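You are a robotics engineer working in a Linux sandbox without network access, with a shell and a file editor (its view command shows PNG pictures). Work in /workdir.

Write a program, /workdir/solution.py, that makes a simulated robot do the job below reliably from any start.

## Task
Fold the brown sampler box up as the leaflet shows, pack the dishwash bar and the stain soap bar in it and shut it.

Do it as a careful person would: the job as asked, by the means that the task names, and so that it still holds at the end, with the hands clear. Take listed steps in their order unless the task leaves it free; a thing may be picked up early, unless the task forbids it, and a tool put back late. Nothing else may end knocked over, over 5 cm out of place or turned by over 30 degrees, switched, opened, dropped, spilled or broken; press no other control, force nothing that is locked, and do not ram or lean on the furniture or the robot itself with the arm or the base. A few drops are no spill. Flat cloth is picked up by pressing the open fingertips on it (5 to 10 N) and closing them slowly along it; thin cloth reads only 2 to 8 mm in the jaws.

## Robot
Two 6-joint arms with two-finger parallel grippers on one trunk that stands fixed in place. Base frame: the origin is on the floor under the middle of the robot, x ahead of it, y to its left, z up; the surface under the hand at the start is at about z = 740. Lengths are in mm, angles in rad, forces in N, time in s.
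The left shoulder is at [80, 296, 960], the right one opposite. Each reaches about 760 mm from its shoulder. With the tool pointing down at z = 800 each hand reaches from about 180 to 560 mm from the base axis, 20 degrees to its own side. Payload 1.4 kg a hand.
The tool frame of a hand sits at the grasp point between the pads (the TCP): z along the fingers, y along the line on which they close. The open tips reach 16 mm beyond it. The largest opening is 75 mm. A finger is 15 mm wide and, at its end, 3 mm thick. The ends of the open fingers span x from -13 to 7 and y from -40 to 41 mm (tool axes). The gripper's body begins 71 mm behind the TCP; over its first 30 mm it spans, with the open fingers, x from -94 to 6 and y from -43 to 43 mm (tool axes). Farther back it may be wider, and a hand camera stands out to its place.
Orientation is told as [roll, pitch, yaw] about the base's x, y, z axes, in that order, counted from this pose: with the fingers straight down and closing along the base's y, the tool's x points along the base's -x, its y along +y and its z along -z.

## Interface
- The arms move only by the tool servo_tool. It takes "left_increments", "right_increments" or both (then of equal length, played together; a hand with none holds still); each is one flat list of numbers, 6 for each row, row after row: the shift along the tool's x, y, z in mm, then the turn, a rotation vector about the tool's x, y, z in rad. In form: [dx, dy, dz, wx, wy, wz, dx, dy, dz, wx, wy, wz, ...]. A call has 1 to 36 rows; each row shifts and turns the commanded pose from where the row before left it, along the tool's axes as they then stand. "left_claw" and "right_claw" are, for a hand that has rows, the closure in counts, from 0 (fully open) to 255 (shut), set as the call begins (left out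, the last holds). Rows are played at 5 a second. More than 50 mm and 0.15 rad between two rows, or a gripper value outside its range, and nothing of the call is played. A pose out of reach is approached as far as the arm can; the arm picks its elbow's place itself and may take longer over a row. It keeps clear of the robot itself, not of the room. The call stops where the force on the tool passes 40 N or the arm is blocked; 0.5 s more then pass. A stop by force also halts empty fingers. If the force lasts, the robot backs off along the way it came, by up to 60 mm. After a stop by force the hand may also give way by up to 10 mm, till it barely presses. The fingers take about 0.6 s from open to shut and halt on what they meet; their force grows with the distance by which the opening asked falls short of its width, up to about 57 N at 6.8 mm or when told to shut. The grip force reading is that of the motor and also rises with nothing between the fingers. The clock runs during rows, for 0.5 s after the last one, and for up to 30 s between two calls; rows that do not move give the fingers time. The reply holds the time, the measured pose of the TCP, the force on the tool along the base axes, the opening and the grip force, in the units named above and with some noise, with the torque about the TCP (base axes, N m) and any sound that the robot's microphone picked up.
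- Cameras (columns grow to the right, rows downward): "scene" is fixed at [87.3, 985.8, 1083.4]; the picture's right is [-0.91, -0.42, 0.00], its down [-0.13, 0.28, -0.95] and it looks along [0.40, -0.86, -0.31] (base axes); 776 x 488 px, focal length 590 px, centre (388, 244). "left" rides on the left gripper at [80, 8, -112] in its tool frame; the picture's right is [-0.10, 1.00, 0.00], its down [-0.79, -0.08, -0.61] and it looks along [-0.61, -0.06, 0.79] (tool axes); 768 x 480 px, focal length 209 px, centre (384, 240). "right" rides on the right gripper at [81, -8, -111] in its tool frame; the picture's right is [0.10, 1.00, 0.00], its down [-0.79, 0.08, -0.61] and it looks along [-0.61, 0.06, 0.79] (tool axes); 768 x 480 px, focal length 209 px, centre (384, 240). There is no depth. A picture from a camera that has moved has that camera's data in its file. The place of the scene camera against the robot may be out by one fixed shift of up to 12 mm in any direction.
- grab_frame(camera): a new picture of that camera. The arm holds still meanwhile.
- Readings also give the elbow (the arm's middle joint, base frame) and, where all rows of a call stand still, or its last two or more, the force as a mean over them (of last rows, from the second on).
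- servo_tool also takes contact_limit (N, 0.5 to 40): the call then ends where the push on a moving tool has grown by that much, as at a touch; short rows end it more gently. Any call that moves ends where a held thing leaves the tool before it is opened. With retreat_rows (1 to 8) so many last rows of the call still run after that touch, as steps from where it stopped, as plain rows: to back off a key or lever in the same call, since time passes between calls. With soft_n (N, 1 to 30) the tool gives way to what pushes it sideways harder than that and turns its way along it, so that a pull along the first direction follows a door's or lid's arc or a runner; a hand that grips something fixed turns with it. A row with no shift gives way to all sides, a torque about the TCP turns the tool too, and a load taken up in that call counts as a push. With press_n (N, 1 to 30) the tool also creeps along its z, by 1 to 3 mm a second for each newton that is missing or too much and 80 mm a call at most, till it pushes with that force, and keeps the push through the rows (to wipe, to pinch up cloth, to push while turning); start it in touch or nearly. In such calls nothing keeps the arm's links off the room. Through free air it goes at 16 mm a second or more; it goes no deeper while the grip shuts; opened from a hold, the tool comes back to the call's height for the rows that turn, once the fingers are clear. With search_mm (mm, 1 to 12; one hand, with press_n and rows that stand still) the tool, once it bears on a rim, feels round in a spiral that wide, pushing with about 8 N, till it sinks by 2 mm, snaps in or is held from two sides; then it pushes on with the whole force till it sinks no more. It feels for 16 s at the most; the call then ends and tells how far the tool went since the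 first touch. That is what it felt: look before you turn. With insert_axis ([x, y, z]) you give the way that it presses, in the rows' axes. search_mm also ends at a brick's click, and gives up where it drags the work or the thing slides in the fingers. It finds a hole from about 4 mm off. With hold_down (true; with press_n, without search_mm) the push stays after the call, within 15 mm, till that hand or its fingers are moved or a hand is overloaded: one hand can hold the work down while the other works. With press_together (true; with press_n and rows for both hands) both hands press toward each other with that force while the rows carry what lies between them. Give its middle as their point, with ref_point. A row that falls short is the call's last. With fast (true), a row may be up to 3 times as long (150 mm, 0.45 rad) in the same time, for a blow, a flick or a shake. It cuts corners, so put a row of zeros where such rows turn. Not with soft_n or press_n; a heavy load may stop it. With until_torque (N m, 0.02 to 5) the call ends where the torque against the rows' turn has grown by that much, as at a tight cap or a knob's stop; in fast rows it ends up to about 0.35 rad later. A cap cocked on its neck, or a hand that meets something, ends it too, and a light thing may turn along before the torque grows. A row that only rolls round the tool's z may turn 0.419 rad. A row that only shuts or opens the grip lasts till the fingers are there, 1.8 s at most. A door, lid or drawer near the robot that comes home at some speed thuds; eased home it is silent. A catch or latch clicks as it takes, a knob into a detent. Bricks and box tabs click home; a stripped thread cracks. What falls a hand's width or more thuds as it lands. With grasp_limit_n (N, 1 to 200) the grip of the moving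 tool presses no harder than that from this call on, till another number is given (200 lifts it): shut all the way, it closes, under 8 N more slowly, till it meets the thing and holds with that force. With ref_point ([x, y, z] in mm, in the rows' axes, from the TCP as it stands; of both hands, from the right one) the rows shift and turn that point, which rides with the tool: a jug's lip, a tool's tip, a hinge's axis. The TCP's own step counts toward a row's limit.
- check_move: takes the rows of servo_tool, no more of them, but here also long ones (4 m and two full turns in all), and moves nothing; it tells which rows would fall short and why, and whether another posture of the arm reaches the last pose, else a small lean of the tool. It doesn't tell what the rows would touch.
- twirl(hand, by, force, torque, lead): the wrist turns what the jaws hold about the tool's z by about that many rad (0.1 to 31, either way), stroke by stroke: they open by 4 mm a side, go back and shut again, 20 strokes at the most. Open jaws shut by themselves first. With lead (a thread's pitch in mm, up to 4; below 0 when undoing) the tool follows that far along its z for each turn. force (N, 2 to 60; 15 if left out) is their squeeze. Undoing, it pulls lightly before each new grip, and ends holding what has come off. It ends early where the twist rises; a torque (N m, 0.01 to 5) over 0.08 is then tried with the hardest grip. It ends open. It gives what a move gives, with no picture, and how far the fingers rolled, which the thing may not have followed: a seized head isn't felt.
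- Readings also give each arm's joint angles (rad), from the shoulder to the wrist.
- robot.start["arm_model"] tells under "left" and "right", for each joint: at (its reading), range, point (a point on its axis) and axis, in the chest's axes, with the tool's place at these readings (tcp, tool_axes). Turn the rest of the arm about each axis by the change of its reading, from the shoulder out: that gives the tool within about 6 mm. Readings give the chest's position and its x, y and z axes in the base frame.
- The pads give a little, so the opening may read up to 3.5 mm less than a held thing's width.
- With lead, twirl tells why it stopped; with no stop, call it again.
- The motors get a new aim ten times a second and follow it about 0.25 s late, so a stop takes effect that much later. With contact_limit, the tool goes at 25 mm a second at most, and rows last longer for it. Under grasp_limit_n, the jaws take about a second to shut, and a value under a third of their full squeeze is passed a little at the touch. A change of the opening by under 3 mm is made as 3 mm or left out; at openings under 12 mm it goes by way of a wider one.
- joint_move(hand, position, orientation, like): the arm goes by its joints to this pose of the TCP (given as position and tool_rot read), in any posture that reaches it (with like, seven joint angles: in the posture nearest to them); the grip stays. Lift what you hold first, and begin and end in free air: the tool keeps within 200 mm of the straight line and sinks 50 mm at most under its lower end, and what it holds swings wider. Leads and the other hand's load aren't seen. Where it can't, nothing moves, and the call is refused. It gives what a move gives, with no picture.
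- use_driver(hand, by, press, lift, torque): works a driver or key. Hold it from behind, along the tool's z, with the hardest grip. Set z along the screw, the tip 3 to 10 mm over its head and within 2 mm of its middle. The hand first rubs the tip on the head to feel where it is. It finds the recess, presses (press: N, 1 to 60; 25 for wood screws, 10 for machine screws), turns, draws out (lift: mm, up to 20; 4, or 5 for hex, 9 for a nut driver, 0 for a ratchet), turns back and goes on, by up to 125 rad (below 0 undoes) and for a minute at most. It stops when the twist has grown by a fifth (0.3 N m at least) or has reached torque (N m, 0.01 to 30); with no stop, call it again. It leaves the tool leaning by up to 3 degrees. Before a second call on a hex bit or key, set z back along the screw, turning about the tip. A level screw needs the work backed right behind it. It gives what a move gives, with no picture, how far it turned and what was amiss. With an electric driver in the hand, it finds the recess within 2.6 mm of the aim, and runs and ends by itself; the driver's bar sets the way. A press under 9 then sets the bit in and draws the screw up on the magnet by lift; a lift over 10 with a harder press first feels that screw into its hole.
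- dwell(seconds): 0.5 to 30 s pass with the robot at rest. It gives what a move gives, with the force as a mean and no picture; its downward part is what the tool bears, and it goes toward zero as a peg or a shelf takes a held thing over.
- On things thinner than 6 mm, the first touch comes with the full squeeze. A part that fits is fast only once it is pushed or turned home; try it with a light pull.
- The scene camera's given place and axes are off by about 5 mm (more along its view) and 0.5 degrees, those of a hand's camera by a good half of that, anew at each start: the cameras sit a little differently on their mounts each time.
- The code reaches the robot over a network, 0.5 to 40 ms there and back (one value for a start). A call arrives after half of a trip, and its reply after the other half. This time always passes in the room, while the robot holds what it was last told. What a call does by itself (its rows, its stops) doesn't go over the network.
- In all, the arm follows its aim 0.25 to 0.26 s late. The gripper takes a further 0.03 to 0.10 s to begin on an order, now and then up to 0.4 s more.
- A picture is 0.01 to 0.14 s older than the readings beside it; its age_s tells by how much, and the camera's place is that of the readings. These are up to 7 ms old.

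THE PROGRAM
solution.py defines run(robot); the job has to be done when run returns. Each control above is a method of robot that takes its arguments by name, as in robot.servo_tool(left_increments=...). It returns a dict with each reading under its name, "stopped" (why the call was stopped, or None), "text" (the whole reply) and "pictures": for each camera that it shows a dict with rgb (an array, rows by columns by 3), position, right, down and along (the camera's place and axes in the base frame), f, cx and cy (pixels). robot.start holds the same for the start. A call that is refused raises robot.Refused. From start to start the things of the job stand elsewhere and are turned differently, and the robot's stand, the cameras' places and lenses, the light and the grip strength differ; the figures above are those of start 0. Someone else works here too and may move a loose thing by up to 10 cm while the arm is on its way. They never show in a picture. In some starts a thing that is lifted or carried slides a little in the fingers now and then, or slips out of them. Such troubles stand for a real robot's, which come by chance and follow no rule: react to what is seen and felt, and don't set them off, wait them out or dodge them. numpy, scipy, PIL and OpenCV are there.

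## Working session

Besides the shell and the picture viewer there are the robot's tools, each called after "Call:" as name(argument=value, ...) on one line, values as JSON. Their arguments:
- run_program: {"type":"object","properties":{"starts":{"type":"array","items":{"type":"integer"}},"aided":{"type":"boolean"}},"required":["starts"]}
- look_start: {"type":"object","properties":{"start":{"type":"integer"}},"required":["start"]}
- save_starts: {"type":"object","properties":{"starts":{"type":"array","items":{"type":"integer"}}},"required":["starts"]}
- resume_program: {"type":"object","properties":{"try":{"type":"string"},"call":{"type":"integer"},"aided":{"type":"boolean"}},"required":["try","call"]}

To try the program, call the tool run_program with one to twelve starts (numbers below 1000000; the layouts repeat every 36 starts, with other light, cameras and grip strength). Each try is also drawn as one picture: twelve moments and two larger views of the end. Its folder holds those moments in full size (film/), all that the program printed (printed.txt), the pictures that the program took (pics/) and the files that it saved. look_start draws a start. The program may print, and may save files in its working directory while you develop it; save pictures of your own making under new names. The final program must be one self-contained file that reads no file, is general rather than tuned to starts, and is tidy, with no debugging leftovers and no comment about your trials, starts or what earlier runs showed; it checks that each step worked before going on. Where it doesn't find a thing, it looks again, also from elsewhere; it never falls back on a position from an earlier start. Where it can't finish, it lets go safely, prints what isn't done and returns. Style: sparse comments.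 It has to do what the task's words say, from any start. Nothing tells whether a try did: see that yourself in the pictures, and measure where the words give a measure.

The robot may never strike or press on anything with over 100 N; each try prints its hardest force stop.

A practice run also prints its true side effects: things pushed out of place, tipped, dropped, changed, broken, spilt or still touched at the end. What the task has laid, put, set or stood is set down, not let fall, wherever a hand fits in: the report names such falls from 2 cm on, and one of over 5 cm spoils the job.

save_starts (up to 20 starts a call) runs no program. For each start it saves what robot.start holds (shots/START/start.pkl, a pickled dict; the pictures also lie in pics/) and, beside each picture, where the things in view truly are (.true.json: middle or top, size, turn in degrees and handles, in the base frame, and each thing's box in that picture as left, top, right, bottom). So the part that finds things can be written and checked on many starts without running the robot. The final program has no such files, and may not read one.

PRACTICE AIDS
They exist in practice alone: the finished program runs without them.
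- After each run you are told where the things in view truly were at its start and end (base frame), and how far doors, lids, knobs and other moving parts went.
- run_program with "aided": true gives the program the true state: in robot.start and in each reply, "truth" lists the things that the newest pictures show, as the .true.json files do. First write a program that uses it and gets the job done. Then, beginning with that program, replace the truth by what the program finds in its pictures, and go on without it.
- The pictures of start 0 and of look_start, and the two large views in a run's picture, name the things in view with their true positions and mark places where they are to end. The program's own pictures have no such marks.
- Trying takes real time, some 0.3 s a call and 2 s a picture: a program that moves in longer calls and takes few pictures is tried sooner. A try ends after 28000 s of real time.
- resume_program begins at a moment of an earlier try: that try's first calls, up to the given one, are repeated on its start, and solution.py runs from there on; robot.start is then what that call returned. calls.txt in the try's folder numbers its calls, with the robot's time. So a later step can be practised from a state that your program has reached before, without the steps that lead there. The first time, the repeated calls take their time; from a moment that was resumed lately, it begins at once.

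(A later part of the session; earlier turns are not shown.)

```bash
cd /workdir; cat dev/ctl.py dev/ops.py
```

```text
from rob import *
KP=np.array([280,280,280,17,15,15.])
U,V,Z=np.eye(3)
def rot(ax,deg): return Rot.from_rotvec(np.radians(deg)*np.array(ax,float)).as_matrix()
def tip(side=0,w=0): return np.array([0,side*w/2,16.])
class Ctl(Cal):
    def __init__(s,robot,par,st0=None,resume=None):
        super().__init__(robot,par,st0)
        if resume:
            for k,c,r in pickle.load(open(f'/workdir/runs/{resume}/log.pkl','rb')):
                if k=='move' and r['time_s']<=robot.start['time_s']+.01: s.cmd=dict(c)
        s.goal={h:s.true(h) for h in H}; s.off={h:np.zeros(6) for h in H}
    def ik(s,h,T,q):
        o=s.par[h][:6]*.03; q,e=s.ch[h].ik(np.linalg.inv(s.base(h))@T,q+o,n=60)
        if e>1 and s.r['time_s']!=getattr(s,'ut',0): print('unreachable',h,T[:3,3],round(e,1),q); s.ut=s.r['time_s']
        return q-o
    def qc(s,h): return s.ch[h].ik(s.cmd[h],s.q(h))[0]
    def lag(s,h): return s.qc(h)-s.q(h)
    def lean(s,h,q,F,p=TIP):
        T,J,_=s.ch[h].fk(q,True); F=np.array(F,float)
        return J.T@np.r_[F,np.cross(T[:3,:3]@p,F)]/1000/KP
    def force(s,h,p=TIP):
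        T,J,_=s.ch[h].fk(s.q(h),True); w=np.linalg.solve(J.T,s.lag(h)*KP*1000)
        return np.r_[w[:3],(w[3:]-np.cross(T[:3,:3]@p,w[:3]))/1000]
    def plan(s,h,Ts,F=None,p=TIP,off=None,step=30,turn=.12,hold=0,n=0):
        if not isinstance(Ts,list): Ts=[Ts]
        path=[];A=s.goal[h]
        for T in Ts: path+=interp(A,T,step,turn,n); A=T
        q=s.q(h); qs=[]
        for T in path: q=s.ik(h,T,q); qs.append(q)
        o1=(np.zeros(6) if off is None else off)+(0 if F is None else s.lean(h,q,F,p))
        o0=s.qc(h)-s.ik(h,s.goal[h],s.q(h)); ch=s.ch[h]; out=[]; C=s.cmd[h]
            T=ch.fk(np.clip(q+o0+(o1-o0)*(k+1)/len(qs),ch.rng[:,0]+.003,ch.rng[:,1]-.003)); out+=interp(C,T,45,.14); C=T
        s.goal[h]=A; s.off[h]=o1
        return out+[C]*hold
    def mv(s,h,Ts,claw=None,grip=None,**k):
        r=s.play({h:s.plan(h,Ts,**k)},{} if claw is None else {h:claw},**({} if grip is None else {'grasp_limit_n':grip}))
        if r['stopped']:
            for g in H: s.goal[g]=s.true(g)
        return r
    def err(s,h,p=TIP): return app(s.goal[h],p)-app(s.true(h),p)
    def settle(s,h,n=2,tol=.8):
        for _ in range(n):
            if np.linalg.norm(s.err(h))<tol and np.linalg.norm(diff(s.goal[h],s.true(h))[3:])<.008: break
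            s.mv(h,s.goal[h],off=s.lag(h))
    def here(s,h): s.goal[h]=s.true(h)
    def box(s):
        th=things(s.r)['']; return se3(np.r_[th['centre'][:2],738,0,0,np.radians(th['yaw']+.2)])
    def rep(s,tag,h):
        B=s.box(); print(f"{tag:8s} {h[0]} t{s.r['time_s']:.0f} tip",app(np.linalg.inv(B)@s.true(h),TIP),np.round(s.r[h+'_force']).astype(int),f"w{s.r[h+'_gripper_width']} g{s.r[h+'_grip_force']:.0f}",angs(s.r),s.r.get('sound') or '')
    def mark(s,tag): print('MARK',tag,s.r['time_s'])
from ctl import *
def up(T,d): return pose(T[:3,3]+[0,0,d],T[:3,:3])
def press(R,h,T,N,claw=255):
    R.mv(h,[up(T,70),up(T,8)],claw=claw); R.settle(h,1); R.mv(h,up(T,-2),step=5); R.here(h); R.mv(h,R.goal[h],F=[0,0,-N],n=2)
def leave(R,h,d=90):
    R.here(h); R.mv(h,[R.goal[h],up(R.goal[h],d)])
def drag(R,h,p,d,turn=0):
    T=R.box()@at(p,rpy(0,0,-.3)); press(R,h,T,6)
    T=pose(T[:3,3]+d,rot(Z,turn)@T[:3,:3]); R.mv(h,T,F=[0,0,-6],step=12); R.mv(h,T,off=R.lag(h),n=2); leave(R,h)
def wrap(main,resume=None):
    def run(robot):
        quiet()
        R=Ctl(robot,pickle.load(open('/workdir/dev/par13.pkl','rb')),pickle.load(open('/workdir/shots/13/start.pkl','rb')),resume)
        try: main(R)
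        finally: R.save()
    return run
def counts(w): return int(round(255*(1-w/75)))
def pinch(R,h,name,hinge,out,x,L,deg=34,N=19,F=13,Hh=2,bias=30):
    B=R.box(); ax=np.cross(out,Z); M0=aim(-Z,x); s=-np.sign(M0[:,1]@out); t0=-2.3; O=B[:3,:3]@out
    an=lambda:things(R.r)[name]['now']
    u0=69-L*np.cos(np.radians(an()))
    P=lambda u,z,d,w:B@at(hinge-out*u+Z*z,rot(ax,d)@M0,tip(s,w))
    R.mv(h,[P(u0,55,t0,75),P(u0,11+L*np.sin(np.radians(an())),t0,75)],claw=0); R.settle(h)
    R.mv(h,P(u0,1,t0,75),step=6); R.here(h)
    R.mv(h,R.goal[h],F=-Z*N,p=tip(s,bias),n=2)
    R.mv(h,R.goal[h],off=R.off[h],hold=4,claw=255,grip=F)
    def rep():
        w=R.r[h+'_gripper_width']; L=np.linalg.inv(R.box())@R.true(h); a=app(L,tip(s,w))
        return f" | r{np.degrees(np.arcsin(L[:3,2]@out)):.0f} a{an():.0f} w{w:.0f} g{R.r[h+'_grip_force']:.0f} f{R.r[h+'_force'][2]:.0f},{R.r[h+'_force']@O:.0f} in{(a-hinge)@out:.0f}"
    txt=rep(); w=R.r[h+'_gripper_width']; G=R.true(h); c=app(G,tip(s,w+6)); A=B[:3,:3]@ax; R.here(h)
    Q=lambda d:pose(c,np.eye(3))@pose([0,0,0],rot(A,d))@pose(-c,np.eye(3))@G
    R.mv(h,Q(8),F=-Z*N-O*Hh,p=tip(s,w),n=2)
    R.mv(h,[Q(d) for d in np.linspace(8,deg,5)[1:]],F=-Z*N-O*Hh*2,p=tip(s,w),turn=.14); txt+=rep()
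    R.mv(h,up(Q(deg*.6),4),F=-Z*1); R.mv(h,up(Q(deg*.5),10),claw=0,n=2); R.mv(h,P(u0,60,0,75)); print(name,txt,f'set {an():.1f}',R.box()[:2,3]-B[:2,3])
    return an()
def push(R,h,hinge,out,M,name,L=58.5,last=146,under=10,N=13):
    B=R.box(); ax=np.cross(out,Z); s=np.sign(M[:,1]@out); a0=things(R.r)[name]['now']; O=B[:3,:3]@out; p0=tip(s,75)+[7,0,0]
    def P(d,dl=0,dz=0):
        t=np.radians(d); c=np.interp(d,[a0,60,90],[min(18,L*np.sin(np.radians(a0))-2),17,16]); k=np.interp(d,[60,100],[under,0])
        p=out*(L*np.cos(t)+1.5*np.sin(t)-c*np.tan(np.radians(k)))+Z*(L*np.sin(t)-c) if d<=90 else rot(ax,d)@(out*(L-16)-Z*1.5)
        return B@at(hinge+1.5*Z+p-out*dl+Z*dz,rot(ax,-k)@M,p0)
    R.mv(h,[P(a0,-10,55),P(a0,-10,2)],claw=0); R.settle(h)
    R.mv(h,P(a0),F=-O*6,p=p0,n=3); R.rep('touch',h)
    for ds,f in (([(a0+50)/2,50],(6,0)),([65,85],(6,0)),([105,125],(6,4))):
        R.mv(h,[P(d) for d in ds],n=2,F=-O*f[0]-Z*f[1],p=p0); R.rep(f'push{ds[-1]}',h)
    R.mv(h,P(last),n=3,F=-O*3-Z*8,p=p0); R.rep('last',h)
    return lambda:(R.mv(h,[P(d) for d in (130,110,90)]+[P(90,-18),P(90,-18,45)]),R.rep('off',h))
def hold(R,h,sv,v,N=22,u=0):
    press(R,h,R.box()@at([u,v,3],rot(U,-35*sv)@aim(-Z,sv*V),TIP+[6,0,0]),N); R.rep('hold',h)
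def ear(R,h,su,sv,tilt=22,w=12):
    B=R.box(); M=rot(U,-tilt*sv)@aim(-Z,sv*V); s=-np.sign(M[:,1]@U*su); hg=np.array([su*86.5,sv*78.2,0]); zt=26
    pts=np.array([[x,s*(37.5+y),16-d] for d,xs,t in ((0,(7,-8),3),(35,(7,-32),11)) for x in xs for y in (0,t)])@M.T
    p0=tip(s,75); rel=pts-M@p0
    def P(e,gap=0,dz=0,r=44):
        t=np.radians(e); d=sv*V*np.cos(t)-su*U*np.sin(t); n=su*U*np.cos(t)+sv*V*np.sin(t)
        k=rel@n; wt=np.exp(-(k-k.min())/2); c=wt@rel/wt.sum()
        return B@at(hg+d*(r-c@d)+n*(1.5+gap-k.min())+Z*(zt+dz),M,p0)
    R.mv(h,[P(-10,12,60),P(-10,12)],claw=0); R.settle(h,1)
    for es in ((0,20,40),(60,80,100),(120,140)):
        R.mv(h,[P(e,-4) for e in es],n=2); R.rep(f'ear{es[-1]}',h)
    C=B@at(hg-sv*V*33-su*U*3+Z*zt,M,tip())
    R.mv(h,C,claw=counts(w),grip=200,n=4,hold=1); R.rep('squeeze',h)
    R.mv(h,[P(140),P(115),P(90,8),P(90,8,60)],claw=0,n=2); R.rep('off',h)
```

```bash
cd /workdir; cat dev/ops2.py dev/ops3.py
```

```text
from ctl import *
from ops import up,press,leave,drag,wrap,counts
LONG=dict(sideR='right side',sideL='left side',bearR='right back ear',bearL='left back ear',fearR='right front ear',fearL='left front ear',front='front wall',top='wall top',inner='inner wall',back='back wall',lid='lid',wingR='right lid wing',wingL='left lid wing',flap='lid flap')
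rad=np.radians
def ang(R,n): return things(R.r)[LONG[n]]['now']
def about(c,A,d): return pose(c,np.eye(3))@pose([0,0,0],rot(A,d))@pose(-np.array(c),np.eye(3))
class Flap:
    def __init__(s,name,hinge,out,L): s.name=name; s.hinge=np.array([*hinge,0.]); s.out=np.array(out,float); s.L=L; s.ax=np.cross(s.out,Z)
    def tool(s,B,sg,x,z,d,w,outer=True,lean=0):
        """pose with a finger's tip x outside the hinge, z over the table, rolled by d"""
        M=rot(s.out,lean)@aim(-Z,sg*s.ax); side=np.sign(M[:,1]@s.out)*(1 if outer else -1)
        return B@at(s.hinge+s.out*x+Z*z,rot(s.ax,d)@M,tip(side,w))
FL=dict(sideR=Flap('sideR',(86.5,10),U,58.5),sideL=Flap('sideL',(-86.5,10),-U,58.5),inner=Flap('inner',(-35,-146.4),-V,57),flap=Flap('flap',(0,292.6),V,50),wingR=Flap('wingR',(82,232),U,51.3),wingL=Flap('wingL',(-82,232),-U,51.3))
def pinch(R,h,f,sg,deg=34,N=19,F=13,Hh=2,bias=30):
    B=R.box(); O=B[:3,:3]@f.out; a0=ang(R,f.name); t0=-2.3; u0=69-f.L*np.cos(rad(a0))
    P=lambda z,d=t0:f.tool(B,sg,-u0,z,d,75,False); s=-np.sign(P(0)[:3,1]@O)
    R.mv(h,[P(55),P(11+f.L*np.sin(rad(a0)))],claw=0); R.settle(h)
    R.mv(h,P(1),step=6); R.here(h)
    R.mv(h,R.goal[h],F=-Z*N,p=tip(s,bias),n=2)
    R.mv(h,R.goal[h],off=R.off[h],hold=4,claw=255,grip=F)
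    w=R.r[h+'_gripper_width']; G=R.true(h); c=app(G,tip(s,w+6)); A=B[:3,:3]@f.ax; R.here(h)
    Q=lambda d:about(c,A,d)@G
    R.mv(h,Q(8),F=-Z*N-O*Hh,p=tip(s,w),n=2)
    R.mv(h,[Q(d) for d in np.linspace(8,deg,5)[1:]],F=-Z*N-O*Hh*2,p=tip(s,w),turn=.14); a=ang(R,f.name)
    R.mv(h,up(Q(deg*.6),4),F=-Z*1); R.mv(h,up(Q(deg*.5),10),claw=0,n=2); R.mv(h,P(45,0))
    print(f'pinch {f.name} {a0:.0f}>{a:.0f} set {ang(R,f.name):.1f}',R.box()[:2,3]-B[:2,3])
    return ang(R,f.name)
def grab(R,h,f,sg,k=15,mode=0,z0=2.5,lean=0):
    B=R.box(); s=rad(ang(R,f.name)); e=f.L*np.array([np.cos(s),np.sin(s)])+[0,1.5]; K=rad(k); z0=max(z0,e[1]-30)
    w=min(75,(e[1]-z0)/(np.tan(K)+np.tan(s))/np.cos(K)+24); x0=e[0]-(e[1]-z0)*np.tan(K)
    P=lambda x,z,w:f.tool(B,sg,x,z,-k,w,lean=lean)
    R.mv(h,[P(e[0]+7,e[1]+30,w),P(e[0]+7,z0+6,w)],claw=counts(w),grip=200); R.settle(h)
    R.mv(h,[P(e[0]+5,z0,w),P(x0-2,z0,w)],n=2); R.settle(h,1); R.rep('under',h)
    r=max(20,f.L-(e[1]-z0)/np.cos(K)-4); a=np.pi/2-K; end=r*np.array([np.cos(a),np.sin(a)])
    if mode==0:
        R.mv(h,P(x0-2,z0,w*.5),claw=255,n=2,hold=2); R.rep('bite',h)
    if mode==2:
        R.mv(h,R.goal[h],claw=255,off=R.off[h],hold=2); R.rep('bite',h)
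    R.mv(h,P(*end,3),n=5,claw=255,hold=1); R.rep('risen',h)
    return B,r
def bend(R,h,f,sg,B,r,a):
    T=R.goal[h]; a0=90+np.degrees(np.arcsin(T[:3,2]@B[:3,:3]@f.out))
    R.mv(h,[f.tool(B,sg,r*np.cos(rad(t)),1.5+r*np.sin(rad(t)),t-90,0) for t in np.linspace(a0,a,int(abs(a-a0)/7)+2)[1:]]); R.rep('bent',h)
def mock(**k):
    from mock import Sim
    global REAL; REAL=False
    S=Sim(**k); R=Ctl(S,{h:np.zeros(18) for h in H})
    def box():
        B=S.body('base'); return pose([*B[:2,3],740],rot(Z,np.degrees(np.arctan2(B[1,0],B[0,0]))))
    R.box=box; return S,R

def _one(a):
    import io,contextlib
    o=io.StringIO()
    with contextlib.redirect_stdout(o): r=_fn(*a)
    return str(r)+('!' if 'STOP' in o.getvalue() else '')+('u' if 'unreach' in o.getvalue() or 'SHORT' in o.getvalue() else '')
def monte(fn,cases,seeds=4):
    import multiprocessing as mp
    global _fn; _fn=fn
    with mp.Pool(2) as p:
        res=p.map(_one,[(sd,*c) for c in cases for sd in range(1,seeds+1)],1)
    for i,c in enumerate(cases): print(c,' | '.join(res[i*seeds:(i+1)*seeds]))
def frame(x,y,yaw): return pose([x,y,738 if REAL else 740],rot(Z,yaw))
REAL=True
def carry(R,h,B0,B1,dz=3):
    L=np.linalg.inv(B0)@R.goal[h]; R.mv(h,[up(R.goal[h],dz),up(B1@L,dz),B1@L],step=20); return B1
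def release(R,h,w=40):
    R.mv(h,R.goal[h],claw=counts(w),n=2); T=R.goal[h]; R.mv(h,pose(T[:3,3]-T[:3,2]*50,T[:3,:3]))
def hold(R,h,sv,v,N=20,u=0,tilt=35,w=75):
    T=R.box()@at([u,v,3],rot(U,-tilt*sv)@aim(-Z,sv*V),np.array([7,0,16.]))
    R.mv(h,[up(T,90),up(T,8)],claw=counts(w),grip=200); R.settle(h,1); R.mv(h,up(T,-2),step=5); R.here(h); R.mv(h,R.goal[h],F=[0,0,-N],n=2); R.rep('hold',h)
def ear(R,h,su,sv,tilt=38,r=47,w=56,last=155,lead=5,e1=105,z0=12,z1=34):
    M=rot(U,-tilt*sv)@aim(-Z,sv*V); s=np.sign(M[:,1]@U*su); n_=('bear' if sv>0 else 'fear')+'LR'[su>0]
    def P(f,e,w,z,gap=-lead,r=r):
        rel=np.array([[x,f*y,-k] for k,xs,t in ((0,(7,-8),3),(30,(7,-32),11.5)) for x in xs for y in (0,t)])@M.T
        t=rad(e); d=sv*V*np.cos(t)-su*U*np.sin(t); n=su*U*np.cos(t)+sv*V*np.sin(t)
        k=rel@n; wt=np.exp(-(k-k.min())/3); c=wt@rel/wt.sum()
        return B@at(hg+d*(r-c@d)+n*(1.5+gap-k.min())+Z*z,M,tip(f,w))
    hg=np.array([su*87.5,sv*78.2,0])
    B=R.box(); e0=ang(R,n_)
    if e0<40:
        R.mv(h,[P(s,e0,w,80,12,30),P(s,e0,w,z0,12,30)],claw=counts(w),grip=200); R.settle(h,1)
        es=np.linspace(e0+15,e1,7); R.mv(h,[P(s,e,w,z) for e,z in zip(es,np.linspace(z0,z1,7))],n=1); R.rep('ear1',h)
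        R.mv(h,[P(s,75,w,z1),P(s,50,w,z1,6),P(s,50,w,80,6)],n=2); R.rep('off',h)
        B=R.box(); e0=ang(R,n_)
    R.mv(h,[P(-s,e0,w,80,10),P(-s,e0,w,z0,10)],claw=counts(w),grip=200); R.settle(h,1)
    R.mv(h,[P(-s,e,w,z) for e,z in zip(np.linspace(e0+10,last,7),np.linspace(z0,z1-4,7))],n=1); R.rep('ear2',h)
    C=B@at(hg-sv*V*34-su*U*1.5+Z*(z1-4),M,tip())
    R.mv(h,[C],claw=255,grip=25,n=3,hold=2); R.rep('squeeze',h); a=ang(R,n_)
    R.mv(h,[P(-s,e,w,z1,g) for e,g in ((140,0),(115,0),(90,6))]+[P(-s,90,w,80,6)],claw=counts(w),n=2); R.rep('off',h)
    return f'{a:.0f}>{ang(R,n_):.0f}'
def clamp(R,h,su,sv,v=48,z=30,tilt=35):
    a=rad(ang(R,'side'+'LR'[su>0])); B=R.box()
    T=B@at([su*(86.5+40*np.cos(a)),sv*v,z],rot(U,-tilt*sv)@aim(-Z,sv*V),tip())
    R.mv(h,[up(T,65),up(T,0)],claw=counts(40),grip=200); R.settle(h,1); R.mv(h,T,off=R.off[h],claw=255,hold=2); R.rep('clamp',h); return B
def unclamp(R,h):
    R.here(h); R.mv(h,R.goal[h],claw=counts(40),n=2); R.mv(h,up(R.goal[h],75))
def curl(phi,psi,c,off=1.5):
    a=rad([phi,phi+psi/2,phi+psi]); p=np.array([58.2,6.7,c])
    return np.array([0,-81.5-p@np.cos(a)-off*np.sin(a[2]),1.5+p@np.sin(a)-off*np.cos(a[2])])
def shot(R):
    if not REAL: R.robot.snap()
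LIM=np.array([.022,.028,.024,.18,.16,.05])
def firm(R,h,Ts,**k):
    for T in Ts:
        lag=R.lag(h); R.mv(h,T,off=lag/max(1,(abs(lag)/LIM).max()),**k)
def rollover(R,h,t0=58,r=50,c=40,lead=3,zs=18,u=-20,mid=(95,115,135,155)):
    M=aim(-Z,-U); s=-np.sign(M[:,1]@V)
    P=lambda v,z,t,w:B@at([u,v-81.5,z],rot(U,t)@M,tip(s,w))
    arc=lambda a,r,d=1.5:(-r*np.cos(rad(a))-d*np.sin(rad(a)),1.5+r*np.sin(rad(a))-d*np.cos(rad(a)))
    for k in range(2):
        B=R.box(); phi=ang(R,'front')
        e=curl(phi,ang(R,'top')+ang(R,'inner'),61); v0=min(e[1]+81.5,-60*np.cos(rad(phi)))-10
        if phi>18: break
        R.mv(h,[P(v0,80,35,0),P(v0,14,35,0)],claw=255,grip=200); R.settle(h,1)
        firm(R,h,[[P(-62,14,35,0),P(*arc(25,60),35,0)],[P(*arc(a,60),35,0) for a in (40,55,68)]],n=2); R.rep('lift',h)
        R.mv(h,[P(*arc(45,66),35,0),P(v0,50,35,0)]); R.rep('lifted',h)
    v,z=arc(phi,50,9); z=max(z,5)
    R.mv(h,[P(v0-8,70,45,75),P(v0-8,z,45,75)],claw=0,grip=200); R.settle(h,1); shot(R)
    W=[P(*arc(a,rr),t,75) for a,rr,t in zip(np.linspace(phi+8,90+lead,6),np.linspace(46,r,6),np.linspace(48,t0,6))]
    firm(R,h,[[P(v,z,45,75)]+W[:2],W[2:4],W[4:],W[-1]],n=1); R.rep('upright',h); shot(R)
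    for psi in mid:
        b=rad(180-psi)/2; w=2*c*np.sin(b)+7*np.cos(b)
        firm(R,h,[P(-1.5,min(r,61-c*(psi-40)/100),np.degrees(b),w)],claw=counts(w),n=3); R.rep(f'v{psi}',h); shot(R)
    R.mv(h,P(-1.5,zs,0,9),claw=255,n=3,hold=2); R.rep('squeeze',h); shot(R)
    R.here(h); R.mv(h,R.goal[h],claw=counts(40),n=2); R.mv(h,up(R.goal[h],70)); R.rep('off',h); shot(R)
    return ' '.join(f'{ang(R,n):.0f}' for n in ('front','top','inner'))
def bear(R,h,F):
    R.here(h); R.mv(h,R.goal[h],F=R.box()[:3,:3]@np.array(F,float),n=2); R.rep('bear',h)
PARK=dict(left=lambda:at([300,290,900],aim(-Z,V)),right=lambda:at([300,-220,900],aim(-Z,-V)))
def park(R,h):
    R.here(h); T=R.goal[h]; R.mv(h,[up(T,max(0,880-T[2,3])),PARK[h]()],step=45)
def crease(R,h,f,sg,a,B1=None,dwell=3,need=16,deg=34):
    for k in range(4):
        if ang(R,f.name)>need: break
        pinch(R,h,f,sg,deg=deg)
    B,r=grab(R,h,f,sg,k=8)
    if B1 is not None: B=carry(R,h,B,B1)
    bend(R,h,f,sg,B,r,a); R.robot.dwell(seconds=dwell); bend(R,h,f,sg,B,r,88); release(R,h); R.rep('creased',h)
def ears(R,su,B1):
    B=clamp(R,'left',su,1); carry(R,'left',B,B1); R.settle('left'); bear(R,'left',[0,0,-8]); ear(R,'right',su,-1)
    clamp(R,'right',su,-1); bear(R,'right',[0,0,-8]); unclamp(R,'left'); ear(R,'left',su,1); unclamp(R,'right')
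from ops2 import *
def pin(R,h,v,N=8,u=0):
    T=R.box()@at([u,v,3],aim(-Z,np.sign(v)*V),tip())
    R.mv(h,[up(T,100),up(T,8)],claw=0,grip=200,step=45); R.settle(h,1); R.mv(h,up(T,-2),step=5); R.here(h); R.mv(h,R.goal[h],F=[0,0,-N],n=2); R.rep('pin',h)
def ear(R,h,su,sv,tilt=38,r=47,w=56,last=140,lead=1,e1=100,z0=14,z1=30,dwell=3):
    M=rot(U,-tilt*sv)@aim(-Z,sv*V); s=np.sign(M[:,1]@U*su); n_=('bear' if sv>0 else 'fear')+'LR'[su>0]
    def P(f,e,w,z,gap=-lead,r=r):
        rel=np.array([[x,f*y,-k] for k,xs,t in ((0,(7,-8),3),(30,(7,-32),11.5)) for x in xs for y in (0,t)])@M.T
        t=rad(e); d=sv*V*np.cos(t)-su*U*np.sin(t); n=su*U*np.cos(t)+sv*V*np.sin(t)
        k=rel@n; wt=np.exp(-(k-k.min())/3); c=wt@rel/wt.sum()
        return B@at(hg+d*(r-c@d)+n*(1.5+gap-k.min())+Z*z,M,tip(f,w))
    hg=np.array([su*87.5,sv*78.2,0])
    B=R.box(); e0=ang(R,n_)
    if e0<40:
        R.mv(h,[P(s,e0,w,80,12,30),P(s,e0,w,z0,12,30)],claw=counts(w),grip=200); R.settle(h,1)
        es=np.linspace(e0+15,e1,7); R.mv(h,[P(s,e,w,z) for e,z in zip(es,np.linspace(z0,z1,7))],n=1); R.rep('ear1',h)
        R.mv(h,[P(s,75,w,z1),P(s,50,w,z1,6),P(s,50,w,80,6)],n=2); R.rep('off',h)
        B=R.box(); e0=ang(R,n_)
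    R.mv(h,[P(-s,e0,w,80,10),P(-s,e0,w,z0,10)],claw=counts(w),grip=200); R.settle(h,1)
    R.mv(h,[P(-s,e,w,z) for e,z in zip(np.linspace(e0+10,last,7),np.linspace(z0,z1,7))],n=1); R.rep('ear2',h)
    C=B@at(hg-sv*V*36-su*U*2.5+Z*z1,M,tip())
    R.mv(h,[C],claw=255,n=2,hold=dwell); R.rep('squeeze',h); a=ang(R,n_)
    R.mv(h,[P(-s,e,w,z1,g) for e,g in ((140,0),(115,0),(90,8))]+[P(-s,90,w,80,8)],claw=counts(w),n=2); R.rep('off',h)
    return f'{a:.0f}>{ang(R,n_):.0f}'
def shift(R,h,B1,N=8):
    B=R.box(); R.here(h); T=B1@np.linalg.inv(B)@R.goal[h]; R.mv(h,T,F=[0,0,-N],step=12); R.mv(h,T,off=R.lag(h),n=1); R.rep('shift',h)
def allears(R,x=(350,365),y=50):
    for hh,h,sv,v in (('right','left',1,-170),('left','right',-1,190)):
        pin(R,hh,v)
        for su,xc in zip((1,-1),x):
            shift(R,hh,frame(xc,y,0)); ear(R,h,su,sv)
        leave(R,hh)
def chain(phi,tau,psi,c):
    a=rad([phi,phi+tau,phi+tau+psi]); p=np.array([58.2,6.7,c])
    return np.array([0,-81.5-p@np.cos(a),1.5+p@np.sin(a)])
def front(R,h='right',hh='left',B1=None,a=122,u=-10):
    f=FL['inner']
    for k in range(6):
        if ang(R,f.name)>15: break
        pinch(R,h,f,1,deg=30)
    B,r=grab(R,h,f,1,k=15); B=carry(R,h,B,B1); bend(R,h,f,1,B,r,a); R.robot.dwell(seconds=3); bend(R,h,f,1,B,r,80)
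    hold(R,hh,1,25,N=12); B=R.box(); M=aim(-Z,-U)
    P=lambda phi,psi:B@at(chain(phi,0,psi,r)+U*f.hinge[0],rot(-U,phi+psi-90)@M,tip())
    R.mv(h,[P(p,s) for p,s in zip(np.linspace(8,62,7),np.linspace(76,48,7))],hold=3); R.rep('lift',h)
    R.mv(h,[P(p,55) for p in (52,43,33)]); release(R,h,30); R.rep('lifted',h); shot(R)
def rollover(R,h,t0=55,r=48,c=40,lead=1,zs=22,u=-20,mid=(90,112,135,155)):
    M=aim(-Z,-U); s=-np.sign(M[:,1]@V); B=R.box(); phi=ang(R,'front')
    P=lambda v,z,t,w:B@at([u,v-81.5,z],rot(U,t)@M,tip(s,w))
    arc=lambda a,r,d=1.5:(-r*np.cos(rad(a))-d*np.sin(rad(a)),1.5+r*np.sin(rad(a))-d*np.cos(rad(a)))
    e=chain(phi,ang(R,'top'),ang(R,'inner'),61); v0=min(e[1]+81.5,-65*np.cos(rad(phi)))-10
    v,z=arc(phi,50,9); z=max(z,8)
    R.mv(h,[P(v0-8,70,45,75),P(v0-8,z,45,75)],claw=0,grip=200); R.settle(h,1); shot(R)
    W=[P(*arc(a,rr),t,75) for a,rr,t in zip(np.linspace(phi+8,90+lead,6),np.linspace(46,r,6),np.linspace(48,t0,6))]
    R.mv(h,[P(v,z,45,75)]+W,n=1); R.settle(h,1); R.rep('upright',h); shot(R)
    for psi in mid:
        b=rad(180-psi)/2; w=2*c*np.sin(b)+5*np.cos(b)
        R.mv(h,P(-.5,min(r,66-c*(psi-35)/110),np.degrees(b),w),claw=counts(w),n=3,off=R.off[h]); R.rep(f'v{psi}',h); shot(R)
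    R.mv(h,P(-1.5,zs,0,9),claw=255,n=3,hold=2); R.rep('squeeze',h); shot(R)
    R.here(h); R.mv(h,R.goal[h],claw=counts(40),n=2); R.mv(h,up(R.goal[h],70)); R.rep('off',h); shot(R)
    return ' '.join(f'{ang(R,n):.0f}' for n in ('front','top','inner'))
def overbend(R,h,f,sg,B,r,a,a1=125,r1=42,w=34,dwell=3):
    bend(R,h,f,sg,B,r,a1)
    P=lambda t,r,d,w:f.tool(B,sg,r*np.cos(rad(t))+1.5*np.sin(rad(t)),1.5+r*np.sin(rad(t))-1.5*np.cos(rad(t)),d,w)
    R.mv(h,P(a1,r,a1-90,w),claw=counts(w),n=2)
    W=[P(*x,w) for x in zip(np.linspace(a1,a,7),np.linspace(r,r1,7),np.linspace(a1-90,12,7))]
    R.mv(h,W[1:]); R.settle(h,1); R.rep('flat',h); shot(R); R.robot.dwell(seconds=dwell)
    R.mv(h,[P(t,r1,min(12,t-90),w) for t in np.linspace(a,88,7)[1:]]); R.mv(h,up(R.goal[h],50)); R.rep('off',h)
def nudge(R,h,f,sg,a):
    B=R.box(); a0=ang(R,f.name); w=40
    P=lambda t,z:f.tool(B,sg,48*np.cos(rad(t))+(w/2 if t==a0 else 1.5 if t>a0 else w-1.5),z,0,w)
    R.mv(h,[P(a0,80),P(a0,45)],claw=counts(w)); R.mv(h,P(a,45),step=6,hold=2); R.rep('nudge',h); R.mv(h,P(a0,45),step=6); R.mv(h,P(a0,80)); R.rep('nudged',h)
def pin(R,h,v,N=16,u=0,w=60):
    T=R.box()@at([u,v,3],aim(-Z,-U),tip())
    R.mv(h,[up(T,100),up(T,8)],claw=counts(w),grip=200,step=45); R.settle(h,1); R.mv(h,up(T,-2),step=5); R.here(h); R.mv(h,R.goal[h],F=[0,0,-N],n=2); R.rep('pin',h)
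def overbend(R,h,f,sg,a,r=44,w=36,dwell=5,d=-3):
    B=R.box()
    P=lambda t,r=r:f.tool(B,sg,r*np.cos(rad(t))+1.5*np.sin(rad(t)),1.5+r*np.sin(rad(t))-1.5*np.cos(rad(t)),d,w)
    R.mv(h,P(90),claw=counts(w),n=2)
    R.mv(h,[P(t) for t in np.linspace(90,150,6)[1:]]); R.rep('150',h)
    R.mv(h,[P(t) for t in np.linspace(150,a,4)[1:]]); R.settle(h,2); R.rep('flat',h); shot(R); R.r=R.robot.dwell(seconds=dwell); R.rep('dwelt',h)
    R.mv(h,[P(t) for t in np.linspace(a,85,8)[1:]]); R.mv(h,up(R.goal[h],45)); R.rep('off',h)
def clamp(R,h,su,sv,v=38,z=38,tilt=40):
    a=rad(ang(R,'side'+'LR'[su>0])); B=R.box()
    T=B@at([su*(86.5+45*np.cos(a)),sv*v,z],rot(U,-tilt*sv)@aim(-Z,sv*V),tip())
    R.mv(h,[up(T,55),up(T,0)],claw=counts(34),grip=200); R.settle(h,1); R.mv(h,T,off=R.off[h],claw=255,hold=2); R.rep('clamp',h)
    return B@pose([su*45*np.cos(a),0,0],np.eye(3))
def unclamp(R,h,su):
    R.here(h); T=R.goal[h]; O=R.box()[:3,0]*su; mvd=lambda d,z:pose(T[:3,3]-O*d+Z*z,T[:3,:3])
    R.mv(h,[mvd(13,0),mvd(19,0)],claw=counts(30),n=2); R.mv(h,[mvd(8,0),mvd(8,60)]); R.rep('unclamp',h)
def ears(R,su,B1):
    B=clamp(R,'right',su,-1); carry(R,'right',B,B1); R.settle('right'); bear(R,'right',[0,0,-6]); ear(R,'left',su,1)
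    clamp(R,'left',su,1); bear(R,'left',[0,0,-6]); unclamp(R,'right',su); ear(R,'right',su,-1); unclamp(R,'left',su)
def front(R,h='right',hh='left',B1=None,top=80,ps=15):
    f=FL['inner']
    for k in range(6):
        if ang(R,f.name)>14: break
        pinch(R,h,f,1,deg=30)
    B,r=grab(R,h,f,1,k=15); B=carry(R,h,B,B1); R.settle(h,1)
    hold(R,hh,1,25,N=14); B=R.box(); M=aim(-Z,-U)
    P=lambda phi,psi:B@at(chain(phi,0,psi,r)+U*f.hinge[0],rot(-U,phi+psi-90)@M,tip())
    R.mv(h,[P(p,s) for p,s in zip(np.linspace(8,top,8),np.linspace(70,ps,8))],hold=3); R.rep('lift',h)
    R.mv(h,[P(p,s) for p,s in ((68,22),(56,30),(44,36))]); release(R,h,30); R.rep('lifted',h); shot(R)
def rollover(R,h,t0=42,c=38,u=-15,t1=6):
    M=aim(-Z,-U); s=np.sign(M[:,1]@V); B=R.box(); phi,tau,psi=(ang(R,n) for n in ('front','top','inner')); w=(c+2)/np.cos(rad(t0))
    def P(phi,tau,psi,t=t0,w=w,gap=0):
        a=rad(phi+tau+psi); n=np.array([0,-np.sin(a),-np.cos(a)])
        return B@at(chain(phi,tau,psi,c)+U*u+n*(1.5+gap),rot(U,t)@M,tip(s,w+2))
    T=P(phi,tau,psi,gap=18); R.mv(h,[up(T,50),T],claw=counts(w),grip=200); R.settle(h,1); shot(R)
    R.mv(h,[P(p,tau,q) for p,q in zip(np.linspace(phi,91,6),np.linspace(psi,psi+12,6))]); R.rep('upright',h); shot(R)
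    R.mv(h,[P(91,tau,q) for q in np.linspace(psi+12,90,5)[1:]]); R.settle(h,1); R.rep('over',h); shot(R)
    for tau,psi,t in ((5,108,34),(25,110,24),(55,100,14)):
        e=chain(90,tau,psi,c); a=rad(90+tau+psi); w=(e[1]-1.5*np.sin(a)+83)/np.cos(rad(t))-1
        R.mv(h,P(90.5,tau,psi,t,w),claw=counts(w),n=3,off=R.off[h]); R.rep(f'v{tau+psi}',h); shot(R)
    R.mv(h,B@at([u,-78,22],rot(U,t1)@M,tip()),claw=255,n=3,hold=2); R.rep('squeeze',h); shot(R)
    R.here(h); R.mv(h,R.goal[h],claw=counts(36),n=2); R.mv(h,up(R.goal[h],70)); R.rep('off',h); shot(R)
    return ' '.join(f'{ang(R,n):.0f}' for n in ('front','top','inner'))
```

```bash
cd /workdir; cat dev/rob.py dev/model.py
```

```text
import pickle, numpy as np
from model import *
np.set_printoptions(precision=1,suppress=True,linewidth=200)
R0=np.diag([-1.,1.,-1.])
H=('left','right')
def pose(p,R):
    T=np.eye(4); T[:3,:3]=R; T[:3,3]=p; return T
def rpy(r,p,y): return Rot.from_euler('xyz',[r,p,y]).as_matrix()@R0
def read(r,h): return pose(r[h+'_position'],rpy(*r[h+'_tool_rot']))
def rv(R): return Rot.from_matrix(R).as_rotvec()
def diff(A,B): return np.r_[A[:3,3]-B[:3,3],rv(A[:3,:3]@B[:3,:3].T)]
J6=[0,1,3,4,5,6]
class Chain:
    def __init__(s,start,h):
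        m=start['arm_model'][h]; C=pose(start['chest position'],np.array(start['chest axes']).T)
        s.at=np.array(m['at'])[J6]; s.rng=np.array(m['range'])[J6]
        s.pt=app(C,np.array(m['point'])[J6]); s.ax=np.array(m['axis'])[J6]@C[:3,:3].T; s.ax/=np.linalg.norm(s.ax,axis=1)[:,None]
        s.T0=C@pose(m['tcp'],Rot.from_matrix(np.array(m['tool_axes']).T).as_matrix())
        s.K=[np.cross(np.eye(3),a) for a in s.ax]
    def fk(s,q,full=False):
        R=np.eye(3); t=np.zeros(3); P=[];A=[]
        for i in range(6):
            P.append(R@s.pt[i]+t); A.append(R@s.ax[i]); d=q[i]-s.at[i]
            Ri=np.eye(3)+np.sin(d)*s.K[i]+(1-np.cos(d))*s.K[i]@s.K[i]
            t=t+R@(s.pt[i]-Ri@s.pt[i]); R=R@Ri
        T=pose(t,R)@s.T0
        if not full: return T
        P=np.array(P);A=np.array(A)
        return T,np.r_[np.cross(A,T[:3,3]-P).T,A.T],P
    def ik(s,T,q,limit=True,n=40):
        q=np.array(q,float); W=np.array([1,1,1,200,200,200.])
        for _ in range(n):
            F,J,_=s.fk(q,True); e=diff(T,F)*W; J=J*W[:,None]
            if np.linalg.norm(e)<.02: break
            dq=np.linalg.solve(J.T@J+25*np.eye(6),J.T@e); q=q+dq/max(1,abs(dq).max()/.4)
            if limit: q=np.clip(q,s.rng[:,0],s.rng[:,1])
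        return q,np.linalg.norm(e)
def interp(A,B,step,turn=.12,n=0):
    w=rv(A[:3,:3].T@B[:3,:3]); d=B[:3,3]-A[:3,3]
    n=n or int(max(1,np.ceil(np.linalg.norm(d)/step),np.ceil(np.linalg.norm(w)/turn)))
    return [pose(A[:3,3]+d*k/n,A[:3,:3]@Rot.from_rotvec(w*k/n).as_matrix()) for k in range(1,n+1)]
def rows(A,path):
    out=[]
    for B in path:
        out+=list(A[:3,:3].T@(B[:3,3]-A[:3,3]))+list(rv(A[:3,:3].T@B[:3,:3])); A=B
    return [float(x) for x in out]
class Rob:
    def __init__(s,robot):
        s.robot=robot; s.r=robot.start; s.log=[('start',None,robot.start)]
        s.cmd={h:read(s.r,h) for h in H}
    def q(s,h): return np.array(s.r[h+'_joint angles'])[J6]
    def play(s,paths,claws={},**kw):
        n=max(map(len,paths.values())); paths={h:p+[p[-1]]*(n-len(p)) for h,p in paths.items()}
        for k in range(0,n,36):
            a={h+'_increments':rows(s.cmd[h],p[k:k+36]) for h,p in paths.items()}
            a.update({h+'_claw':c for h,c in claws.items()})
            s.r=s.robot.servo_tool(**a,**kw)
            for h,p in paths.items(): s.cmd[h]=p[k:k+36][-1]
            s.log.append(('move',dict(s.cmd),s.r))
            if s.r['stopped']:
                print('STOP',s.r['stopped'][:85])
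                for h in H: s.cmd[h]=read(s.r,h)
                break
            if 'short by' in s.r['text']:
                print('SHORT',[l for l in s.r['text'].split('\n') if 'short by' in l])
                for h in paths: s.cmd[h]=read(s.r,h)
        return s.r
    def go(s,h,T,claw=None,step=35,hold=0,**kw):
        p=interp(s.cmd[h],T,step)
        return s.play({h:p+[T]*hold},{} if claw is None else {h:claw},**kw)
    def pic(s,c):
        r=s.robot.grab_frame(camera=c); s.log.append(('pic',c,r)); return r['pictures'][c]
    def save(s): pickle.dump(s.log,open('log.pkl','wb'))
def aim(z,x):
    z=np.array(z,float); z/=np.linalg.norm(z); x=np.array(x,float); x=x-z*(x@z); x/=np.linalg.norm(x); return np.c_[x,np.cross(z,x),z]
def things(r):
    t=r['truth']; SEEN.update({k['name'].replace('brown sampler box','').strip():k for k in (t['things'] if isinstance(t,dict) else t)}); return dict(SEEN)
SEEN={}
LAST={}
def angs(r):
    th=things(r); b=th.get('',{})
    return f"{b.get('centre')} {b.get('yaw')} t{b.get('tilt')} "+' '.join(f"{''.join(w[:2] for w in n.split())}={t['now']:.0f}" for n,t in th.items() if 'now' in t and abs(t['now']-LAST.get(n,0))>1.5 and not LAST.update({n:t['now']}))
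class Cal(Rob):
    def __init__(s,robot,par,st0=None):
        super().__init__(robot); s.ch={h:Chain(st0 or robot.start,h) for h in H}; s.par=par
    def base(s,h):
        x=s.par[h]; c=s.ch[h].pt[0]
        return pose(c,np.eye(3))@se3(x[12:18]*[4,4,4,.01,.01,.01])@pose(-c,np.eye(3))
    def true(s,h): return s.base(h)@s.ch[h].fk(s.q(h)+s.par[h][:6]*.03)
    def tocmd(s,h,T):
        ch=s.ch[h]; o=s.par[h][:6]*.03
        q,e=ch.ik(np.linalg.inv(s.base(h))@T,s.q(h)+o,n=100)
        if e>1: print('unreachable',h,T[:3,3],round(e,1),q)
        return ch.fk(q-o)
    def to(s,h,Ts,claw=None,step=35,hold=0,**kw):
        if not isinstance(Ts,list): Ts=[Ts]
        p=[];A=s.cmd[h]
        for T in Ts: T=s.tocmd(h,T); p+=interp(A,T,step); A=T
        return s.play({h:p+[A]*hold},{} if claw is None else {h:claw},**kw)
TIP=np.array([1,0,16.])
def at(p,R,tip=TIP): return pose(np.array(p,float)-R@tip,R)
def quiet():
    import sys; sys.stdout=open('out.txt','w',buffering=1)
import numpy as np, cv2
from scipy.spatial.transform import Rotation as Rot
HALF=1.5
def mirror(p): return [(-u,v) for u,v in p][::-1]
def flip(p): return [(u,-v) for u,v in p][::-1]
def sym(p): return p+mirror(p)
EAR=[(90,78.2),(143.7,78.2),(143.7,118),(134.5,138.5),(90,138.5)]
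WING=[(82,143.5),(86,144),(92,146.2),(103,152.3),(115.5,165.3),(124.5,180),(133.3,202),(133.3,268.5),(82,288)]
SIDE=[(86.5,-78.2),(145,-78.2),(145,78.2),(86.5,78.2)]
PANELS={
 'base':(None,None,None,sym([(86.5,-81.5),(86.5,81.5)])),
 'sideR':('base',(86.5,0),(0,-1),SIDE),
 'sideL':('base',(-86.5,0),(0,1),mirror(SIDE)),
 'bearR':('sideR',(0,78.2),(1,0),EAR),
 'bearL':('sideL',(0,78.2),(1,0),mirror(EAR)),
 'fearR':('sideR',(0,-78.2),(-1,0),flip(EAR)),
 'fearL':('sideL',(0,-78.2),(-1,0),flip(mirror(EAR))),
 'front':('base',(0,-81.5),(-1,0),sym([(88,-139.7),(88,-81.5)])),
 'top':('front',(0,-139.7),(-1,0),sym([(85,-146.4),(85,-139.7)])),
 'inner':('top',(0,-146.4),(-1,0),sym([(30,-203.5),(32,-207),(63,-207),(65,-203.5),(82,-203.5),(85,-146.4)])),
 'back':('base',(0,81.5),(1,0),sym([(88,81.5),(88,139.5)])),
 'lid':('back',(0,139.5),(1,0),sym([(82,139.5),(82,292.6)])),
 'wingR':('lid',(82,0),(0,-1),WING),
 'wingL':('lid',(-82,0),(0,1),mirror(WING)),
 'flap':('lid',(0,292.6),(1,0),sym([(79.5,292.6),(66.7,342.8)])),
}
NAMES=list(PANELS)
def frames(ang):
    F={}
    for n,(par,piv,ax,_) in PANELS.items():
        if par is None: F[n]=np.eye(4); continue
        T=np.eye(4); T[:3,:3]=Rot.from_rotvec(np.r_[ax,0]*np.radians(ang.get(n,0.))).as_matrix()
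        q=np.r_[piv,0]; T[:3,3]=q-T[:3,:3]@q
        F[n]=F[par]@T
    return F
def inside(poly,q):
    poly=np.asarray(poly,float); a=poly; b=np.roll(poly,-1,0)
    x=q[:,0,None]; y=q[:,1,None]
    c=((a[:,1]>y)!=(b[:,1]>y))&(x<(b[:,0]-a[:,0])*(y-a[:,1])/(b[:,1]-a[:,1]+1e-12)+a[:,0])
    return c.sum(1)%2==1
def outline(step=6):
    P=[];N=[]
    for n,(_,_,_,poly) in PANELS.items():
        poly=np.array(poly,float)
        for a,b in zip(poly,np.roll(poly,-1,0)):
            L=np.linalg.norm(b-a); k=max(1,int(L/step)); t=(b-a)/L
            if L<5: continue
            for s in (np.arange(k)+.5)/k: P.append(a+(b-a)*s); N.append([t[1],-t[0]])
    P=np.array(P);N=np.array(N)
    free=np.ones(len(P),bool)
    for n,(_,_,_,poly) in PANELS.items(): free&=~inside(poly,P+3*N)
    return P[free],N[free]
def cardness(rgb):
    f=cv2.GaussianBlur(rgb.astype('f4'),(0,0),.7)
    return (f[...,0]-f[...,1])/(f.sum(2)+40)
def cam_of(p):
    R=np.array([p['right'],p['down'],p['along']],float).T
    U,_,Vt=np.linalg.svd(R); T=np.eye(4); T[:3,:3]=U@Vt; T[:3,3]=p['position']; return T
def proj(p,Q): return Q[:,:2]/Q[:,2:]*p['f']+[p['cx']-.5,p['cy']-.5]
def samp(im,xy): 
    return cv2.remap(im,xy[...,0].astype('f4'),xy[...,1].astype('f4'),cv2.INTER_LINEAR,borderMode=cv2.BORDER_REPLICATE)
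def se3(x):
    T=np.eye(4); T[:3,:3]=Rot.from_rotvec(x[3:]).as_matrix(); T[:3,3]=x[:3]; return T
def app(T,P): return P@T[:3,:3].T+T[:3,3]
def fit_flat(p,T,radii=(30,24,16,10,6,4,3,3)):
    """T: box->camera"""
    P,N=outline(); c=cardness(p['rgb']); H,W=c.shape
    lum=cv2.GaussianBlur(p['rgb'].astype('f4').mean(2),(0,0),.7)
    T0=T.copy(); x=np.zeros(6); sg=np.array([15,15,15,.08,.08,.08])
    for rad in radii:
        T=se3(x)@T0; eye=np.linalg.inv(T)[:3,3]
        z=np.where(((eye[:2]-P)*N).sum(1)>0,-HALF,HALF)
        P3=np.c_[P,z]; Q=app(T,P3); ok=Q[:,2]>30
        a=proj(p,Q); t=proj(p,app(T,P3+np.c_[-N[:,1],N[:,0],0*z]))-a; t/=np.linalg.norm(t,axis=1)[:,None]
        n=np.c_[t[:,1],-t[:,0]]; n*=np.sign(((proj(p,app(T,P3+np.c_[N,0*z]))-a)*n).sum(1))[:,None]
        ok&=(a[:,0]>3)&(a[:,0]<W-4)&(a[:,1]>3)&(a[:,1]<H-4)
        s=np.arange(-rad-2,rad+2.1,.5)
        xy=a[:,None]+s[None,:,None]*n[:,None]
        v=sum(samp(c,xy+k*t[:,None]) for k in (-2,0,2))/3; l=samp(lum,xy)
        g=v[:,:-4]-v[:,4:]; g[np.minimum(l[:,4:],999)<45]=0; sc=s[2:-2]
        k=np.clip(np.argmax(g*np.exp(-.5*(sc/(1.5*rad))**2),1),1,len(sc)-2); i=np.arange(len(k))
        d=sc[k]+.25*np.clip((g[i,k-1]-g[i,k+1])/(g[i,k-1]-2*g[i,k]+g[i,k+1]-1e-9),-2,2)
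        ok&=g[i,k]>.025
        tg=(a+d[:,None]*n)[ok]; no=n[ok]; Pk=P3[ok]
        for it in range(4):
            f=lambda x:((proj(p,app(se3(x)@T0,Pk))-tg)*no).sum(1)
            r=f(x); J=np.array([(f(x+e*1e-3)-r)/1e-3 for e in np.diag(sg)]).T
            w=1/(1+(r/(rad/4))**2)/(rad/3)**2
            x=x-sg*np.linalg.solve(J.T@(J*w[:,None])+np.eye(6),J.T@(w*r)+x/sg)
    return se3(x)@T0,int((abs(r)<1).sum()),float(np.median(abs(r)))
def box_truth(things):
    th={t['name']:t for t in things}; b=th['brown sampler box']; y=np.radians(b['yaw'])
    T=se3(np.r_[b['centre'][:2],741.5,0,0,y]); return T
```

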